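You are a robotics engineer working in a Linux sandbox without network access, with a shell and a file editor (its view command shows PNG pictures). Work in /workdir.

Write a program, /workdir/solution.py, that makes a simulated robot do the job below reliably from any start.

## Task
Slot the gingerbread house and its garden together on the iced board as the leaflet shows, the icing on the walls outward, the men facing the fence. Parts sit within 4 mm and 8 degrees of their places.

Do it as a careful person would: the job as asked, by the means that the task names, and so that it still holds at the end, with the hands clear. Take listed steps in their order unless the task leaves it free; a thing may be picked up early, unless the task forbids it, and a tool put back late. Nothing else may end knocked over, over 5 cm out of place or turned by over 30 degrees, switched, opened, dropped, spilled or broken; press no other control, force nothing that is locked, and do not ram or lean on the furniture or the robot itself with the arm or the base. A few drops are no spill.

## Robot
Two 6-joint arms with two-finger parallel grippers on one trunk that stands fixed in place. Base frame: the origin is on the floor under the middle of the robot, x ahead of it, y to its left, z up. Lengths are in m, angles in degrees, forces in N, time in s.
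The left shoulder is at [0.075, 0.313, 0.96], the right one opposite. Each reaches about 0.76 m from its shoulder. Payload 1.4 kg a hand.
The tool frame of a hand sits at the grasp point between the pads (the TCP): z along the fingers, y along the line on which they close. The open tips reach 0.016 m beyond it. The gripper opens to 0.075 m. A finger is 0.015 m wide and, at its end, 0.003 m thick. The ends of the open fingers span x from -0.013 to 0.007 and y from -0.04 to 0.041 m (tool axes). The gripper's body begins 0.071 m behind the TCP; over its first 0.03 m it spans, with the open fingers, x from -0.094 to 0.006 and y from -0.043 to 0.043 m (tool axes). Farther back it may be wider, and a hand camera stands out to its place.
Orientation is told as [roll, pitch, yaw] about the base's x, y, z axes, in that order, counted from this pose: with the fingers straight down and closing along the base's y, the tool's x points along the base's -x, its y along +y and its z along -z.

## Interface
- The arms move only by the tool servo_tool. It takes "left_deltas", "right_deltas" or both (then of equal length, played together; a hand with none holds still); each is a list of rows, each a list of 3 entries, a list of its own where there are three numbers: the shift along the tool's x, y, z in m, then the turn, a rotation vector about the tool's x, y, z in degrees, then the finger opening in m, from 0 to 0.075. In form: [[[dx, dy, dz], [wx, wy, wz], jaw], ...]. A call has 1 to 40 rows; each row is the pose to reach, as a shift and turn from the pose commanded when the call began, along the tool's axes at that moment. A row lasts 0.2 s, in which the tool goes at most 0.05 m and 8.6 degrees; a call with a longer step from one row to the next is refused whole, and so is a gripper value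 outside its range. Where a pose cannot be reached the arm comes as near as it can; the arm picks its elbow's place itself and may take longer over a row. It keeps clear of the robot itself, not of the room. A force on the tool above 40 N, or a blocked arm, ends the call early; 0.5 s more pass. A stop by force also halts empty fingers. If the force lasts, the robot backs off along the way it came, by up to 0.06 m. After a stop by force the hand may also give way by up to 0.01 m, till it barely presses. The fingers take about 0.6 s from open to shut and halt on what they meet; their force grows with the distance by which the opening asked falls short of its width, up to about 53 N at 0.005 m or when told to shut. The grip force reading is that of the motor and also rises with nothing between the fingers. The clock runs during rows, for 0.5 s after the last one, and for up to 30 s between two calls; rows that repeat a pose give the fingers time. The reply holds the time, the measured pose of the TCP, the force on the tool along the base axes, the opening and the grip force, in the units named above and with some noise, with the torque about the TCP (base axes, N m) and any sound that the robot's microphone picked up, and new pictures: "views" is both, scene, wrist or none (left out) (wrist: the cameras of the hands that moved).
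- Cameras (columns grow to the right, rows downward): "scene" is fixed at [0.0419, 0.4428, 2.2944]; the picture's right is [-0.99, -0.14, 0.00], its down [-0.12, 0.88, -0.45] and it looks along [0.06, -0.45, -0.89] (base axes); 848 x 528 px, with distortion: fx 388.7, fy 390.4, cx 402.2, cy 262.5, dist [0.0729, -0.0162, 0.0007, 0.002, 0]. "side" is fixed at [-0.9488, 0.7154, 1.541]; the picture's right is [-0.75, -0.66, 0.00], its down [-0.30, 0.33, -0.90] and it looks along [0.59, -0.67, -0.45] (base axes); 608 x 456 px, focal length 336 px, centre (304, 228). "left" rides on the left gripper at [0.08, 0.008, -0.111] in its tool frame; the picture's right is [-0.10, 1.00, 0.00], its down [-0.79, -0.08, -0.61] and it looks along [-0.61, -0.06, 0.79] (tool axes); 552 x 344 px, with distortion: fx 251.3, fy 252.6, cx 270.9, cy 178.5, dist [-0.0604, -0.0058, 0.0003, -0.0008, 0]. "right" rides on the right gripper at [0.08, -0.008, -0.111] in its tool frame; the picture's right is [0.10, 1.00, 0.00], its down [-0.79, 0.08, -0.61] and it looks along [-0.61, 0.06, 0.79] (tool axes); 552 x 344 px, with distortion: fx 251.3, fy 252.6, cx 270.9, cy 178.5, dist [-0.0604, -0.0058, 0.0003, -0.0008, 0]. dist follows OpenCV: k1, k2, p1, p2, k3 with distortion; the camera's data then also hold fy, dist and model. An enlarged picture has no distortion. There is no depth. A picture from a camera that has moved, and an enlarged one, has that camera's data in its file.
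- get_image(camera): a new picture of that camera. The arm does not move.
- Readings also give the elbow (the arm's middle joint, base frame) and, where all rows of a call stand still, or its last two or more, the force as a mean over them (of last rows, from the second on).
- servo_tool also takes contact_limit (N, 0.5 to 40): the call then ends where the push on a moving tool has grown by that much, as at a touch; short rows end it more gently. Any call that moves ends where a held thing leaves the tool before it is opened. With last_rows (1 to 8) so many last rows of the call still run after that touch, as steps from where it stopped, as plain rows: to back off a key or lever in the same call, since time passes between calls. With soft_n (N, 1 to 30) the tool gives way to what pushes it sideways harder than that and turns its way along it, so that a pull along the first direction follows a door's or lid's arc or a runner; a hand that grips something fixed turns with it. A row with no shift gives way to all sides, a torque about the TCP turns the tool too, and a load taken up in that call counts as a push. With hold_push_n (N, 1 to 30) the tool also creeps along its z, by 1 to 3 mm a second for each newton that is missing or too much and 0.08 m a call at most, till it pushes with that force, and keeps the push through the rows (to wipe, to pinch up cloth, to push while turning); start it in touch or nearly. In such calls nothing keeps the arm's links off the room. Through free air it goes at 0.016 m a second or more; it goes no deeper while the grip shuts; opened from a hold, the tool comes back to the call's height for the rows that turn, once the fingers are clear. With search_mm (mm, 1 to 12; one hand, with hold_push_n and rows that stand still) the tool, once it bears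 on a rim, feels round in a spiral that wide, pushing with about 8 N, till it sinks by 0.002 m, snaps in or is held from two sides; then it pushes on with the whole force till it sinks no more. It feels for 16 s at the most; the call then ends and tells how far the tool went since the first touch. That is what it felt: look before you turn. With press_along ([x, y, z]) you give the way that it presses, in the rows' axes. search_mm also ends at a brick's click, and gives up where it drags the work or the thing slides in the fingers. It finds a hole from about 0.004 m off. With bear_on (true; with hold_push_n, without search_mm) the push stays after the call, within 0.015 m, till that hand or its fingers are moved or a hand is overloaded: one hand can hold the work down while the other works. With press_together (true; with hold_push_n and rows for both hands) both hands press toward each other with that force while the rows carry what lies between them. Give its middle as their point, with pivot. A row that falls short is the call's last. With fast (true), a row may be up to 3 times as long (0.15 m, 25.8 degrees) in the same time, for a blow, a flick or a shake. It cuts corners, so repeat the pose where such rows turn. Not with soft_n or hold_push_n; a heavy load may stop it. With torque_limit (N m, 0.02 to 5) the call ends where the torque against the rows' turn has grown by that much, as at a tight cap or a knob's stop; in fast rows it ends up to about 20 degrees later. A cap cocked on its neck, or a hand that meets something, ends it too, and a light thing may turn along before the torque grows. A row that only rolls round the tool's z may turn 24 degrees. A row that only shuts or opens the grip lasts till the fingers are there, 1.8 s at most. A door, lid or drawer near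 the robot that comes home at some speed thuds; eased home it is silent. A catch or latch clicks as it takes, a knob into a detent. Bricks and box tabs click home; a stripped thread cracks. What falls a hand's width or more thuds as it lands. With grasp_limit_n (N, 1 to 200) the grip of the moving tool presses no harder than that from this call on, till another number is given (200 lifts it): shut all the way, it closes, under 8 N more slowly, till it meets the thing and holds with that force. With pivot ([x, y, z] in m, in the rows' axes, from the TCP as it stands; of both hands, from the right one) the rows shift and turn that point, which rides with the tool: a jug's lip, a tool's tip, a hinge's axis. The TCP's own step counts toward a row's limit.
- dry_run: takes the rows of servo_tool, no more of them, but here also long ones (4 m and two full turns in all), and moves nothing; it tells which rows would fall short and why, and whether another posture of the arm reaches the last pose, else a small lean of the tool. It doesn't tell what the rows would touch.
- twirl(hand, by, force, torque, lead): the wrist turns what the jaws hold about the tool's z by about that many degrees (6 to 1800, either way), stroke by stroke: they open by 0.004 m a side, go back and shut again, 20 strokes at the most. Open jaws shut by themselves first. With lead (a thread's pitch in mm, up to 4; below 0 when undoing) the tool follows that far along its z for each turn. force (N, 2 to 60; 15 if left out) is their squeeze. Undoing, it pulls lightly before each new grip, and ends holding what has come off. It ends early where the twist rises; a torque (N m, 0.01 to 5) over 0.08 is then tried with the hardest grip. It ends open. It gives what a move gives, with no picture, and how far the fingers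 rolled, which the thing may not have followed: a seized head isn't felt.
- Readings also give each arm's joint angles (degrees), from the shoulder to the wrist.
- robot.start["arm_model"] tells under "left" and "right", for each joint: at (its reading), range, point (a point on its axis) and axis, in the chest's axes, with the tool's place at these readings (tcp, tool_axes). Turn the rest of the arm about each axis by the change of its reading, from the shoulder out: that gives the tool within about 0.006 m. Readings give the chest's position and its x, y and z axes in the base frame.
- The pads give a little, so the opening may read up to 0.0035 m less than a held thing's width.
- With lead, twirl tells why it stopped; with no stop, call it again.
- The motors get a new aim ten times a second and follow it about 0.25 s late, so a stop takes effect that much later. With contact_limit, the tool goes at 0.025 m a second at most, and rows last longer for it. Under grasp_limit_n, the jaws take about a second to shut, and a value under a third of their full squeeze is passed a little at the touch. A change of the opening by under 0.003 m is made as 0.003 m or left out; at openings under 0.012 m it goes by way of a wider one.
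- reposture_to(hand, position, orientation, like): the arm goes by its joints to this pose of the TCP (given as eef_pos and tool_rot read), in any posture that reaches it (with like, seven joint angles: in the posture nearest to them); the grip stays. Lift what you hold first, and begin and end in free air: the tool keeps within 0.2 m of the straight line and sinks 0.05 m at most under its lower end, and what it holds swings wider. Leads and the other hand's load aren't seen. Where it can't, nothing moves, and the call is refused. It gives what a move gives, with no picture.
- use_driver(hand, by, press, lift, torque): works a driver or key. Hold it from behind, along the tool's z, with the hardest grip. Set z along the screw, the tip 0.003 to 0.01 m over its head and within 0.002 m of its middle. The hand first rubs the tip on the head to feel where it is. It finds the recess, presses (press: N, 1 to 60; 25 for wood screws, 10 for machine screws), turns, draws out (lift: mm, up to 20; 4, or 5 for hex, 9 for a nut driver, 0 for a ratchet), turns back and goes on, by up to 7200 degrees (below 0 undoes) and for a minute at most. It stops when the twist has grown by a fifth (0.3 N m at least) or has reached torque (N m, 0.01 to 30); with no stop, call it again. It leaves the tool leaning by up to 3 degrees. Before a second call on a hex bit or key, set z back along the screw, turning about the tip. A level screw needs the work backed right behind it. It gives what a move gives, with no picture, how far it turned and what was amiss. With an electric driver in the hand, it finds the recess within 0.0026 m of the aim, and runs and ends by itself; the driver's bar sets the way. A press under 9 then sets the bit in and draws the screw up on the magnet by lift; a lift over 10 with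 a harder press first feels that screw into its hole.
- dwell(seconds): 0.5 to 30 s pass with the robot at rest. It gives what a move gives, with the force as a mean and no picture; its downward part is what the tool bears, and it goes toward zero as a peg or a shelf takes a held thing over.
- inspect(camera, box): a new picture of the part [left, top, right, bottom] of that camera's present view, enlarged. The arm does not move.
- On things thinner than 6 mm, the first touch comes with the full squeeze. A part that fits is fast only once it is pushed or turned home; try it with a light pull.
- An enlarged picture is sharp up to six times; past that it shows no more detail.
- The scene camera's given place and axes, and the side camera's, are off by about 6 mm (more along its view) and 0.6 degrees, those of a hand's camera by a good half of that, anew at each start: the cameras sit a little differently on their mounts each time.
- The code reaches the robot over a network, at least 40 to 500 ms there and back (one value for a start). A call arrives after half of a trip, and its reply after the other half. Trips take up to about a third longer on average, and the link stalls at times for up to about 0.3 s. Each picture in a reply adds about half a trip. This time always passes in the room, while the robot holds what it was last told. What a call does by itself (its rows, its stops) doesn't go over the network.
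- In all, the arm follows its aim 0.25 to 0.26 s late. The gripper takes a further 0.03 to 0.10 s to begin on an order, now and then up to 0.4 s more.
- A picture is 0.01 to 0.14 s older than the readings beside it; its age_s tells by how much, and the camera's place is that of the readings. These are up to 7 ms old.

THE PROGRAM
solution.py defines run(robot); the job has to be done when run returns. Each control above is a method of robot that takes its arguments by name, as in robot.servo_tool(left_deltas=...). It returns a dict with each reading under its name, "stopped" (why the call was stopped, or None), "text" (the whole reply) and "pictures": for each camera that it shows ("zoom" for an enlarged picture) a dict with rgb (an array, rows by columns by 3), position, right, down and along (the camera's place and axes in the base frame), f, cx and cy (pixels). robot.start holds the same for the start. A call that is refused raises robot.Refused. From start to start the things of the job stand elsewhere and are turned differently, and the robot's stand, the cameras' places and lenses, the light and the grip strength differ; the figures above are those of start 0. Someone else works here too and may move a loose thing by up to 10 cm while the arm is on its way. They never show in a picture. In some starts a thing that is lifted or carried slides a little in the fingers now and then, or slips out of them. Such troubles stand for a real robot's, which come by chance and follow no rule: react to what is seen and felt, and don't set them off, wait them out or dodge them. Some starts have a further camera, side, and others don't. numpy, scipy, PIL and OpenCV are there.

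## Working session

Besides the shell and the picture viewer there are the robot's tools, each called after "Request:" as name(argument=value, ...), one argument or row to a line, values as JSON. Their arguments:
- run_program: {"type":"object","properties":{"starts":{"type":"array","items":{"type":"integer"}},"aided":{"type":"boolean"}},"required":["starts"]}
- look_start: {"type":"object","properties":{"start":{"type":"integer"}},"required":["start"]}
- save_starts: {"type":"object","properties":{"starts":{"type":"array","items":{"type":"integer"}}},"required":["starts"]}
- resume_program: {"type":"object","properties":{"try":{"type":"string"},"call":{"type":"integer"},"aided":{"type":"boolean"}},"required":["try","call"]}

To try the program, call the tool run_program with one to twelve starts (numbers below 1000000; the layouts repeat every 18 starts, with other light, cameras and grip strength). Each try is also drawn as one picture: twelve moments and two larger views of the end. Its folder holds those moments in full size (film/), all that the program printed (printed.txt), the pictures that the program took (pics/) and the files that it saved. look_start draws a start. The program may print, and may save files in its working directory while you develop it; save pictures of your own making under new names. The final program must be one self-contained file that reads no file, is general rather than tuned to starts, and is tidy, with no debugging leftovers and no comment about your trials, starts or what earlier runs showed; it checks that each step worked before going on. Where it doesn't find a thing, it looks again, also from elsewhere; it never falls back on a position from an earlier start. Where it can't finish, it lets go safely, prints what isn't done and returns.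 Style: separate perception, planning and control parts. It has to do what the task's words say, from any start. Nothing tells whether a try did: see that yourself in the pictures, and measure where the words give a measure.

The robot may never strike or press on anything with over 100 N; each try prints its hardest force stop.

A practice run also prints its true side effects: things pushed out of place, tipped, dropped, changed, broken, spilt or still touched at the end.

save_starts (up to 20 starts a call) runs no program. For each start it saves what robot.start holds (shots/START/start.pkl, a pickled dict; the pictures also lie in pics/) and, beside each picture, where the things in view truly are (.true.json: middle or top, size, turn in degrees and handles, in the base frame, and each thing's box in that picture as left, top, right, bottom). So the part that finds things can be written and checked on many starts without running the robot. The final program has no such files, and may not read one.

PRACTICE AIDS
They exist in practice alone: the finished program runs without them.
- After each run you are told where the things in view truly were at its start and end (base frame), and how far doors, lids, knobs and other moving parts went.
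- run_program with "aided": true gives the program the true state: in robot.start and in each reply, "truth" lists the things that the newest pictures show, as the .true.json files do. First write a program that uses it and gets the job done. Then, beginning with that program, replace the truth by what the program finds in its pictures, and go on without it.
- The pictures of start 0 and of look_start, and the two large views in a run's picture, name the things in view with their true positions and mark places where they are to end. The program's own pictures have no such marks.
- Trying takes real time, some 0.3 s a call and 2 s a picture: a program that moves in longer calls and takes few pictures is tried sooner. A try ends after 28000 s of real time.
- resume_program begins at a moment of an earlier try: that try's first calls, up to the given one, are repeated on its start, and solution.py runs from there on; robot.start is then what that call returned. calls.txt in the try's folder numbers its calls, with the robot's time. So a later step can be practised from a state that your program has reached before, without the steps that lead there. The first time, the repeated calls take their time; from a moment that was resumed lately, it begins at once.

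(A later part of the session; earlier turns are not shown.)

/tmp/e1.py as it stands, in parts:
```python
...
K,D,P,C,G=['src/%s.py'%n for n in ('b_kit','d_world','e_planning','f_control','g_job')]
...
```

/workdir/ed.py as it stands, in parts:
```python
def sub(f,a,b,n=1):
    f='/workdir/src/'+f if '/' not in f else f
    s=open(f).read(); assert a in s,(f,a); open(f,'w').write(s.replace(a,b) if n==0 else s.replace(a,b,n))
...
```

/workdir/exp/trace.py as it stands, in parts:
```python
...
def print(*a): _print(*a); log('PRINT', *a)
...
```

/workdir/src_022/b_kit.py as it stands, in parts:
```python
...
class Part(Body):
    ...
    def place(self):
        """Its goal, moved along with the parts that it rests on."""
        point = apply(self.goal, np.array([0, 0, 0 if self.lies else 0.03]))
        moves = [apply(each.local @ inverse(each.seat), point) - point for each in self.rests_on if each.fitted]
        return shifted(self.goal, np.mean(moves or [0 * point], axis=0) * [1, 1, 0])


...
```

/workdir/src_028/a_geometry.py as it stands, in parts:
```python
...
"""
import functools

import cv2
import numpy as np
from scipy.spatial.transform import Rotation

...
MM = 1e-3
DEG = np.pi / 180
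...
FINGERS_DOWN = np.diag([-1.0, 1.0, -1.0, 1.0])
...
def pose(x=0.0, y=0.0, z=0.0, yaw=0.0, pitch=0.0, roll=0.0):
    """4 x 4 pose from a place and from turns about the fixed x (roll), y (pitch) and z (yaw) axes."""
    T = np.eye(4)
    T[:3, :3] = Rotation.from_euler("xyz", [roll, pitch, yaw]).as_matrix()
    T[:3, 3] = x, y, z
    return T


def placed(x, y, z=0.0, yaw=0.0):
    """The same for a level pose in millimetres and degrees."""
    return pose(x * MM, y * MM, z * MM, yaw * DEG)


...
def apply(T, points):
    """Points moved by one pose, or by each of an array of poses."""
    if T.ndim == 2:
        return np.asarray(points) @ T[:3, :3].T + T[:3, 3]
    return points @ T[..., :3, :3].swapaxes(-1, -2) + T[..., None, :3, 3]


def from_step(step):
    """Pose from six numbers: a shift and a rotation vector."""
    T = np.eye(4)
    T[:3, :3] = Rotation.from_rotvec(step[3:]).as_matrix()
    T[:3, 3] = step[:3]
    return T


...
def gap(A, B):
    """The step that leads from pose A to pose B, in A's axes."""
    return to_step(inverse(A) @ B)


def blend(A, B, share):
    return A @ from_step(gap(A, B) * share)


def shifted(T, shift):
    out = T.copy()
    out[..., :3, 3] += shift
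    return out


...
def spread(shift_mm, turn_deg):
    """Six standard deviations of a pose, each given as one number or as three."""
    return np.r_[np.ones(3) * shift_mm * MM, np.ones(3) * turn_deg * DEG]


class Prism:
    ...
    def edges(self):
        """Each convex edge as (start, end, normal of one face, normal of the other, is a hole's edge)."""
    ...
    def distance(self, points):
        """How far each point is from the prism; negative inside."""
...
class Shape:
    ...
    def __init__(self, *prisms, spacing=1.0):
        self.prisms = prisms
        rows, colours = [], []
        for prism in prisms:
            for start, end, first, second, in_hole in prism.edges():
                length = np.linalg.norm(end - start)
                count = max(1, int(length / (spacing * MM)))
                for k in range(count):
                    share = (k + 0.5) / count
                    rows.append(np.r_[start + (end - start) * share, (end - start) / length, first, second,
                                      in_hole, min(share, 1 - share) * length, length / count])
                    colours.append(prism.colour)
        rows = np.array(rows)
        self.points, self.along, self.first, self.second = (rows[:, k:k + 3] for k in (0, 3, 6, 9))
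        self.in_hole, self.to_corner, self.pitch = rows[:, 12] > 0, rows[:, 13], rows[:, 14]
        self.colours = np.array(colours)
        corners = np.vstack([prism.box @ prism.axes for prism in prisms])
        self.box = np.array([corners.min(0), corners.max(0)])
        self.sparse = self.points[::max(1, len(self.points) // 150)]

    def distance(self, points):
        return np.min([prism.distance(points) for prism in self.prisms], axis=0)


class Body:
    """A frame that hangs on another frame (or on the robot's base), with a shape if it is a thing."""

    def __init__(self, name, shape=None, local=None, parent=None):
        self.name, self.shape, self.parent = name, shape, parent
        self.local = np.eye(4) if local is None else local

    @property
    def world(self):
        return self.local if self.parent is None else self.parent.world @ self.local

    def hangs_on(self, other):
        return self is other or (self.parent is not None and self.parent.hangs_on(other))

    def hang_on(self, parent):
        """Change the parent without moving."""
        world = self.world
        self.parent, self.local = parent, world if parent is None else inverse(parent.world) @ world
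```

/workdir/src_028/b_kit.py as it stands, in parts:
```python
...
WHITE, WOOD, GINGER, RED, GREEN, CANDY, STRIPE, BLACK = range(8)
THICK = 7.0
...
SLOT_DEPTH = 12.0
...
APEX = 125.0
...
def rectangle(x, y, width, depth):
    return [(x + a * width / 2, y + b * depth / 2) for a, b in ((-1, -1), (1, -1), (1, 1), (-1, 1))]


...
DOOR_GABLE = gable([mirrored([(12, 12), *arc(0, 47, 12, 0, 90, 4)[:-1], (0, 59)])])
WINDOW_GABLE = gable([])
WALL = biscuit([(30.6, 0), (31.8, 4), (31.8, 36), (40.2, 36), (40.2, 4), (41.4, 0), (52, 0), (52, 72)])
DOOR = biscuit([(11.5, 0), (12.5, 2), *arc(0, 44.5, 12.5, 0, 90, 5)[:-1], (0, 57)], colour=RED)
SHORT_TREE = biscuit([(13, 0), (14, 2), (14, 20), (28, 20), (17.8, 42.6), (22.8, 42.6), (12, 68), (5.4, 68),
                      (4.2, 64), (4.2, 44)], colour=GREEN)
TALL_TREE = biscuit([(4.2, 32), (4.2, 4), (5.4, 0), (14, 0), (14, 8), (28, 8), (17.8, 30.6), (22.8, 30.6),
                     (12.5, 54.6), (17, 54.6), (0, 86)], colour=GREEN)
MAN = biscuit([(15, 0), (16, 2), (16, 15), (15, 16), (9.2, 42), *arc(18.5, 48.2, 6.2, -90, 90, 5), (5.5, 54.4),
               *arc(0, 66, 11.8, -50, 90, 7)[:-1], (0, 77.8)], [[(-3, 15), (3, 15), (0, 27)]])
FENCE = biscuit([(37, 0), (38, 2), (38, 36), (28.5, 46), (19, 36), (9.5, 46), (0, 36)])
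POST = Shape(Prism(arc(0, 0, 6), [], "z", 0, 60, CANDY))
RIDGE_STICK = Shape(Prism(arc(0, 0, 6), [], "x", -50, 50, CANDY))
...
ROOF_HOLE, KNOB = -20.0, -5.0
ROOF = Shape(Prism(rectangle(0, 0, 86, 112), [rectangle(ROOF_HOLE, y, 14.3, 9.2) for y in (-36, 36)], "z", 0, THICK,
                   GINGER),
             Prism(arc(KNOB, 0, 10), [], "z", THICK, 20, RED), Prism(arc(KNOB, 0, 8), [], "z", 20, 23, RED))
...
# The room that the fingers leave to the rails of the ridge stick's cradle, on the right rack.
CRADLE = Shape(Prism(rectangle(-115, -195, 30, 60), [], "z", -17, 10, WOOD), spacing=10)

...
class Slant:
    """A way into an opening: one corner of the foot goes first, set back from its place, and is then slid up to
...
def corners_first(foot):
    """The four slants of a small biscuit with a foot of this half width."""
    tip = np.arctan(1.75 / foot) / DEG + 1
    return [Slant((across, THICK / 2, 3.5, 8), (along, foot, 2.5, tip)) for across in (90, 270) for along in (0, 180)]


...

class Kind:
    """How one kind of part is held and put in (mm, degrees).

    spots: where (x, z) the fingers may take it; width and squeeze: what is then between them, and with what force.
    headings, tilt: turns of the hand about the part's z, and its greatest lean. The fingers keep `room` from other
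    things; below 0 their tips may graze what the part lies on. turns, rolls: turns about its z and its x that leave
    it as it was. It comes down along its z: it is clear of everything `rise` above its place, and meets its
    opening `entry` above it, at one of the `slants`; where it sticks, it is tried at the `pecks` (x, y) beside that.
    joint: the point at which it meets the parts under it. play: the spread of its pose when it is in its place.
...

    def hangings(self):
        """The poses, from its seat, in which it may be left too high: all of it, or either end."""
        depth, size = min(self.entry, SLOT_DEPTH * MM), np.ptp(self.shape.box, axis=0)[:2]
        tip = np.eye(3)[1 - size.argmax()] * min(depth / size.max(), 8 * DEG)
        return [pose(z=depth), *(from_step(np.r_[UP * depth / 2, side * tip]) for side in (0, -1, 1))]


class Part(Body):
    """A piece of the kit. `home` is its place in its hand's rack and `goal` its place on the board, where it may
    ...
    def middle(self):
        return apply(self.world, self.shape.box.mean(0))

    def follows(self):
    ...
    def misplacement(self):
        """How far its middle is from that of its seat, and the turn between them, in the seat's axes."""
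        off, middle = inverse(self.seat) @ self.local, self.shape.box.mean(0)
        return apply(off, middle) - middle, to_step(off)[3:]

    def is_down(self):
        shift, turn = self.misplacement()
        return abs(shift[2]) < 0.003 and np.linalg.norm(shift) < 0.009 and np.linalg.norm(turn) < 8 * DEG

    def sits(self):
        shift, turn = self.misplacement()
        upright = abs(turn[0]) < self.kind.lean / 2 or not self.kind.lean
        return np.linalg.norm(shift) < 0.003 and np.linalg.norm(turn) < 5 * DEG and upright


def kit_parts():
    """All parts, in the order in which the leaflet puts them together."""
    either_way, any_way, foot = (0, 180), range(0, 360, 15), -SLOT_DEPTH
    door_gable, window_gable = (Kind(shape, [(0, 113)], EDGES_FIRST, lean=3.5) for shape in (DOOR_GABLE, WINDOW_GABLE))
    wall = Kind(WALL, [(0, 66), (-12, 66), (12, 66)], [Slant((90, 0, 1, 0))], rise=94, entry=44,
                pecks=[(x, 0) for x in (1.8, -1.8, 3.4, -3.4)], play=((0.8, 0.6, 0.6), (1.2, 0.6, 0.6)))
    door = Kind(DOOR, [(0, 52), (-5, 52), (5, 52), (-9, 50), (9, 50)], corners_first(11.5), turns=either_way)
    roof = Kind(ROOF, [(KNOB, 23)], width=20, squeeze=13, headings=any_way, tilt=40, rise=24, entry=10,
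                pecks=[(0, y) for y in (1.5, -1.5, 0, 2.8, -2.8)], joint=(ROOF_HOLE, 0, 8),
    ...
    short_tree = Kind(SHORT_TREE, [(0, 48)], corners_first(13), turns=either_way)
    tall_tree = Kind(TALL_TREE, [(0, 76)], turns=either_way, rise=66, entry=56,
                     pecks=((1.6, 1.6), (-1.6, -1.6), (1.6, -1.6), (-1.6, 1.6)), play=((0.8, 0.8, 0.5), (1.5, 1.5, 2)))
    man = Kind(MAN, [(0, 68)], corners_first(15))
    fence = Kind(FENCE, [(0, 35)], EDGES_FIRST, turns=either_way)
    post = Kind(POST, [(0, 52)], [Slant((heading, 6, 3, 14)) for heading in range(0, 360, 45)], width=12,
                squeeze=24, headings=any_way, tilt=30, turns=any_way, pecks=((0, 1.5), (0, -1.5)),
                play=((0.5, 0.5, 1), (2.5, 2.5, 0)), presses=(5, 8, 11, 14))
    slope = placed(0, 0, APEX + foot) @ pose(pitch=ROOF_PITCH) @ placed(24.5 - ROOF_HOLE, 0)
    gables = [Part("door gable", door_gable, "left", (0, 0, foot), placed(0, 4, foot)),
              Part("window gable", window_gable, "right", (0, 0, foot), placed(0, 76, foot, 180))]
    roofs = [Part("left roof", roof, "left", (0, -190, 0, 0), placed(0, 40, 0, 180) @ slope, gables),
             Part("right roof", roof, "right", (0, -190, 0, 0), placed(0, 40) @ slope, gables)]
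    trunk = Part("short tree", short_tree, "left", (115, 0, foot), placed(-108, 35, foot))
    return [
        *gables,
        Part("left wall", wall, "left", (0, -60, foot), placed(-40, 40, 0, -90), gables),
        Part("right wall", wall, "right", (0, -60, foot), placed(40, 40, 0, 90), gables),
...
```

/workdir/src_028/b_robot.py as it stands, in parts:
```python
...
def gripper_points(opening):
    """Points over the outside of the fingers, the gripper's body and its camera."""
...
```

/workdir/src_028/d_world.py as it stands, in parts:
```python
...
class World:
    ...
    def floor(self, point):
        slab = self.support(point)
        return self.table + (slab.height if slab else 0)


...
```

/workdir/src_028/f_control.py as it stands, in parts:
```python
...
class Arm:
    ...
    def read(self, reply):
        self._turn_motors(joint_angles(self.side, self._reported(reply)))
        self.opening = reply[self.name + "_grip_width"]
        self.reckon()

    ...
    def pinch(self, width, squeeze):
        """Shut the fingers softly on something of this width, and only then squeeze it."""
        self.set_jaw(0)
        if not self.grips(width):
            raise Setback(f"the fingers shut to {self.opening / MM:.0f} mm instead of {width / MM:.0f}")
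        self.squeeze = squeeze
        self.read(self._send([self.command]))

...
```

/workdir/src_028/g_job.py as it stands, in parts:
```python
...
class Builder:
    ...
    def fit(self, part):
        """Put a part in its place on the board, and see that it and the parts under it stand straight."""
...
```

```bash
cd /workdir && python - <<'E'
from ed import *
f='src/a_geometry.py'
sub(f,"import functools\n","import collections\nimport functools\n")
sub(f,"from scipy.spatial.transform","from scipy.spatial.distance import cdist\nfrom scipy.spatial.transform")
sub(f,'''def blend(A, B, share):
    return A @ from_step(gap(A, B) * share)


''','')
sub(f,'''        self.sparse = self.points[::max(1, len(self.points) // 150)]
''','''        self.middle, self.sparse = self.box.mean(0), self.points[::max(1, len(self.points) // 150)]
''')
sub(f,'''with a shape if it is a thing."""

''','''with a shape if it is a thing."""

    seat = None

''')
f='src/b_kit.py'
sub(f,'rectangle(-115, -195, 30, 60), [], "z", -17, 10, WOOD)','rectangle(-115, -195, 21, 56), [], "z", -17, 7, WOOD)')
s=open(f).read()
a=s.index('class Kind:'); b=s.index('    def hangings(self):')
s=s[:a]+'''class Pinch:
    """A way to hold a part (mm, degrees).

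    spots: where (x, z) the fingers may take it; width and squeeze: what is then between them, and with what force.
    The hand comes from above, or from the side that lies `roll` from there about the part's x. headings, tilt: its
    turns about that line, and its greatest lean. spares: by how much more the fingers open, best first. They keep
    `room` from other things; below 0 they may graze what the part lies on. slip: how the part may shift in them.
    tips: if given, their very ends take the spot, and reach so far past it; they feel `dip` farther for the floor.
    """

    def __init__(self, shape, spots, width=THICK, squeeze=18, roll=0, headings=(0, 180), tilt=55, spares=(24, 16, 9),
                 room=1, slip=((5, 0.7, 5), (1, 6, 1.5)), tips=None, dip=0):
        self.width, self.squeeze, self.room, self.dip = width * MM, squeeze, room * MM, dip * MM
        self.openings, self.slip = np.add(width, spares) * MM, spread(*map(np.array, slip))
        self.way = pose(roll=roll * DEG)[:3, 2]
        grips, costs = [], []
        for x, z in spots:
            for heading in headings:
                for lean in range(-tilt, tilt + 1, 5):
                    spot = pose(x * MM, 0, z * MM, roll=roll * DEG)
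                    grip = pose(yaw=heading * DEG) @ pose(pitch=lean * DEG) @ FINGERS_DOWN
                    if tips is not None:
                        grip, fingers = grip @ pose(z=-0.011), gripper_points(self.openings[-1])
                        grip[2, 3] -= apply(grip, fingers)[:, 2].min() + tips * MM
                        if shape.distance(apply(spot @ grip, fingers)).min() < 0:
                            continue
                    grips.append(spot @ grip)
                    costs.append(0.12 * abs(lean) + 0.08 * (abs(x) - abs(spots[0][0])))
        self.grips, self.costs = np.array(grips), np.array(costs)
        self.clear = self.way * ((shape.points @ self.way).max() - (self.grips[:, :3, 3] @ self.way).min() + 0.022)


def by_edges(shape, spots, width, headings=(90, 270), spares=(16, 9), tips=5.5):
    """The pinches by which a part is picked up when it lies flat, on its front or on its back."""
    return [Pinch(shape, spots, width, 14, roll, headings, 30, spares, -3, ((4, 1.5, 4), (6, 8, 4)), tips, 1.5)
            for roll in (90, -90)]


class Kind:
    """How one kind of part is held and put in (mm, degrees).

    pinch: how it is held to put it in; edges: how else it can be picked up. turns, rolls: turns about its z and its
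    x that leave it as it was. It comes down along its z: it is clear of everything `rise` above its place, and meets
    its opening `entry` above it, at one of the `slants`; where it sticks, it is tried at the `pecks` (x, y) beside
    that. joint: the point at which it meets the parts under it. play: the spread of its pose when it is in its
    place. leans: how far it may lean once it has tipped in its slot. presses: the forces to try if it is a tight
    fit. stances: the roll and pitch at which it may lie about, first the one at which it lies flat.
    """

    def __init__(self, shape, pinch, edges=(), slants=(Slant(),), turns=(0,), rolls=(0,), rise=22, entry=SLOT_DEPTH,
                 pecks=((2, 0), (-2, 0)), joint=(0, 0, 34), play=((0.5, 0.5, 0.4), (2, 0.4, 0.5)), leans=(6, 12),
                 presses=(), stances=((90, 0), (0, 0), (22, 0), (45, 0), (68, 0), (108, 0))):
        self.shape, self.pinch, self.edges, self.slants = shape, pinch, edges, slants
        self.feet = [Pinch(shape, [(0, 2), (-9, 2), (9, 2)], roll=180)] if pinch.width == THICK * MM else []
        self.rise, self.entry, self.joint = rise * MM, entry * MM, np.array(joint) * MM
        self.pecks = np.array([(x, y, 0) for x, y in ((0, 0), *pecks)]) * MM
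        self.play, self.leans, self.presses = spread(*map(np.array, play)), np.array(leans) * DEG, presses
        self.turns = np.array([pose(yaw=turn * DEG, roll=roll * DEG) for turn in turns for roll in rolls])
        self.one_sided = len(turns) == 1 and shape is not ROOF
        self.stances = [self._lying(*stance) for stance in stances]
        self.resting = [self._lying(roll, 0) for roll in ((90, -90, 0) if edges else (0,))]

    def _lying(self, roll, pitch):
        """The part's pose when it lies at these angles with its middle over the origin of a level frame."""
        T = pose(pitch=pitch * DEG, roll=roll * DEG)
        return shifted(T, -np.r_[apply(T, self.shape.middle)[:2], apply(T, self.shape.points)[:, 2].min()])

    def leanings(self, count=None):
        """The poses, from its seat, in which the part may be left leaning, by the first few of its leans or by all."""
        return [pose(z=0.006, roll=side * lean) @ pose(z=-0.006) for lean in self.leans[:count] for side in (-1, 1)]

'''+s[b:]
a=s.index('def kit_parts():'); b=s.index('    slope = placed(')
s=s[:a]+'''def kit_kinds():
    """Each kind of part, by its shape."""
    either_way, any_way, narrow = (0, 180), range(0, 360, 15), (4.5,)
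    kinds = [
        *(Kind(shape, Pinch(shape, [(0, 113)]), by_edges(shape, [(-50.1, 66), (50.1, 66)], 11.8, spares=narrow),
               EDGES_FIRST, leans=(3.5, 7.5, 11.5)) for shape in (DOOR_GABLE, WINDOW_GABLE)),
        Kind(WALL, Pinch(WALL, [(0, 66), (-12, 66), (12, 66)]),
             by_edges(WALL, [(0, 18)], 63.6, spares=narrow) + by_edges(WALL, [(-46.1, 18), (46.1, 18)], 11.8, spares=narrow),
             [Slant((90, 0, 1, 0))], rise=94, entry=44, pecks=[(x, 0) for x in (1.8, -1.8, 3.4, -3.4)],
             play=((0.8, 0.6, 0.6), (1.2, 0.6, 0.6))),
        Kind(DOOR, Pinch(DOOR, [(0, 52), (-5, 52), (5, 52), (-9, 50), (9, 50)]), by_edges(DOOR, [(0, 36)], 25),
             corners_first(11.5), either_way),
        Kind(ROOF, Pinch(ROOF, [(KNOB, 23)], 20, 13, headings=any_way, tilt=40), rise=24, entry=10,
             pecks=[(0, y) for y in (1.5, -1.5, 0, 2.8, -2.8)], joint=(ROOF_HOLE, 0, 8),
             play=((1.2, 2.5, 0.8), (0.7, 1.2, 0.8)), leans=(), stances=((0, 0), (22, 0), (-22, 0), (0, 22), (0, -22))),
        Kind(RIDGE_STICK, Pinch(RIDGE_STICK, [(x, 0) for x in (0, -18, 18, -37, 37, -44, 44)], 12, tilt=40, room=-2.5, tips=5),
             turns=either_way, rolls=(0, -10, 10, -20, 20), rise=20, entry=4, pecks=(), joint=(0, 0, 0),
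             play=((3, 1, 1), (0, 1, 1)), leans=(), stances=((0, 0), (0, 16))),
        Kind(SHORT_TREE, Pinch(SHORT_TREE, [(0, 48)]), by_edges(SHORT_TREE, [(0, 21)], 56), corners_first(13), either_way),
        Kind(TALL_TREE, Pinch(TALL_TREE, [(0, 76)]), by_edges(TALL_TREE, [(0, 9)], 56), turns=either_way, rise=66, entry=56,
             pecks=((1.6, 1.6), (-1.6, -1.6), (1.6, -1.6), (-1.6, 1.6)), play=((0.8, 0.8, 0.5), (1.5, 1.5, 2))),
        Kind(MAN, Pinch(MAN, [(0, 68)]), by_edges(MAN, [(0, 48.2)], 49.4), corners_first(15)),
        Kind(FENCE, Pinch(FENCE, [(0, 35)]), by_edges(FENCE, [(-28.5, 23), (28.5, 23)], 46, (0, 180)), EDGES_FIRST, either_way),
        Kind(POST, Pinch(POST, [(0, 52)], 12, 24, headings=any_way, tilt=30), by_edges(POST, [(0, 14)], 12, tips=6),
             [Slant((heading, 6, 3, 14)) for heading in range(0, 360, 45)], any_way, pecks=((0, 1.5), (0, -1.5)),
             play=((0.5, 0.5, 1), (2.5, 2.5, 0)), leans=(), presses=(5, 8, 11, 14))]
    return {kind.shape: kind for kind in kinds}


def kit_parts():
    """All parts, in the order in which the leaflet puts them together."""
    kinds, foot = kit_kinds(), -SLOT_DEPTH
'''+s[b:]
a=s.index('    gables = [Part(')
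s=s[:a]+'''    gables = [Part("door gable", kinds[DOOR_GABLE], "left", (0, 0, foot), placed(0, 4, foot)),
              Part("window gable", kinds[WINDOW_GABLE], "right", (0, 0, foot), placed(0, 76, foot, 180))]
    roofs = [Part("left roof", kinds[ROOF], "left", (0, -190, 0, 0), placed(0, 40, 0, 180) @ slope, gables)]
    roofs += [Part("right roof", kinds[ROOF], "right", (0, -190, 0, 0), placed(0, 40) @ slope, roofs[:1])]
    trunk = Part("short tree", kinds[SHORT_TREE], "left", (115, 0, foot), placed(-108, 35, foot))
    return [
        *gables,
        Part("left wall", kinds[WALL], "left", (0, -60, foot), placed(-40, 40, 0, -90), gables),
        Part("right wall", kinds[WALL], "right", (0, -60, foot), placed(40, 40, 0, 90), gables),
        Part("door", kinds[DOOR], "left", (70, -115, foot), placed(19, -17, foot, 90)),
        *roofs,
        Part("ridge stick", kinds[RIDGE_STICK], "right", (115, -195, 6, 90), placed(0, 40, APEX + foot + 7, 90), roofs),
        trunk,
        Part("tall tree", kinds[TALL_TREE], "right", (115, 0, foot), placed(-108, 35, 0, 90), [trunk]),
        Part("left man", kinds[MAN], "left", (115, -60, foot), placed(-70, -45, foot)),
        Part("right man", kinds[MAN], "right", (115, -60, foot), placed(108, 20, foot)),
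        Part("left fence", kinds[FENCE], "left", (-15, -115, foot), placed(-88, -90, foot)),
        Part("right fence", kinds[FENCE], "right", (-15, -115, foot), placed(88, -90, foot)),
        Part("left post", kinds[POST], "left", (135, -115, foot), placed(-28, -90, foot)),
        Part("right post", kinds[POST], "right", (135, -115, foot), placed(28, -90, foot))]
'''
open(f,'w').write(s)
sub(f,'''        return apply(self.world, self.shape.box.mean(0))
''','''        return apply(self.world, self.shape.middle)

    @property
    def done(self):
        return self.fitted and self.sits()
''')
sub(f,"self.local, self.shape.box.mean(0)","self.local, self.shape.middle")
sub(f,'''np.linalg.norm(shift) < 0.009 and np.linalg.norm(turn) < 8 * DEG''','''np.linalg.norm(shift[:2] * [1, 0.3]) < 0.005 and abs(turn[1]) < 8 * DEG''')
sub(f,'''        upright = abs(turn[0]) < self.kind.lean / 2 or not self.kind.lean
''','''        upright = (abs(turn[0]) < self.kind.leans / 2).all()
''')
sub('src/c_perception.py','shape.box.mean(0)','shape.middle')
E
grep -n "box.mean" src/*.py; python - <<'E'
exec(open('/workdir/lib.py').read())
import time; t=time.time(); K=kit_kinds(); print(time.time()-t, len(gripper_points(0.02)))
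for k in K.values(): print([(len(p.grips),(p.clear*1e3).round(0).tolist()) for p in (k.pinch,*k.edges[::2],*k.feet)])
E
```

```text
src/a_geometry.py:188:        self.middle, self.sparse = self.box.mean(0), self.points[::max(1, len(self.points) // 150)]
2.2858927249908447 988
[(46, [0.0, 0.0, 34.0]), (44, [0.0, -15.0, 0.0]), (138, [0.0, -0.0, -24.0])]
[(46, [0.0, 0.0, 34.0]), (44, [0.0, -15.0, 0.0]), (138, [0.0, -0.0, -24.0])]
[(138, [0.0, 0.0, 28.0]), (22, [0.0, -15.0, 0.0]), (44, [0.0, -15.0, 0.0]), (138, [0.0, -0.0, -24.0])]
[(230, [0.0, 0.0, 29.0]), (26, [0.0, -15.0, 0.0]), (138, [0.0, -0.0, -24.0])]
[(408, [0.0, 0.0, 22.0])]
[(238, [0.0, 0.0, 17.0])]
[(46, [0.0, 0.0, 42.0]), (26, [0.0, -15.0, 0.0]), (138, [0.0, -0.0, -24.0])]
[(46, [0.0, 0.0, 32.0]), (26, [0.0, -15.0, 0.0]), (138, [0.0, -0.0, -24.0])]
[(46, [0.0, 0.0, 32.0]), (26, [0.0, -15.0, 0.0]), (138, [0.0, -0.0, -24.0])]
[(46, [0.0, 0.0, 33.0]), (52, [0.0, -15.0, 0.0]), (138, [0.0, -0.0, -24.0])]
[(312, [0.0, 0.0, 30.0]), (26, [0.0, -18.0, 0.0])]
```

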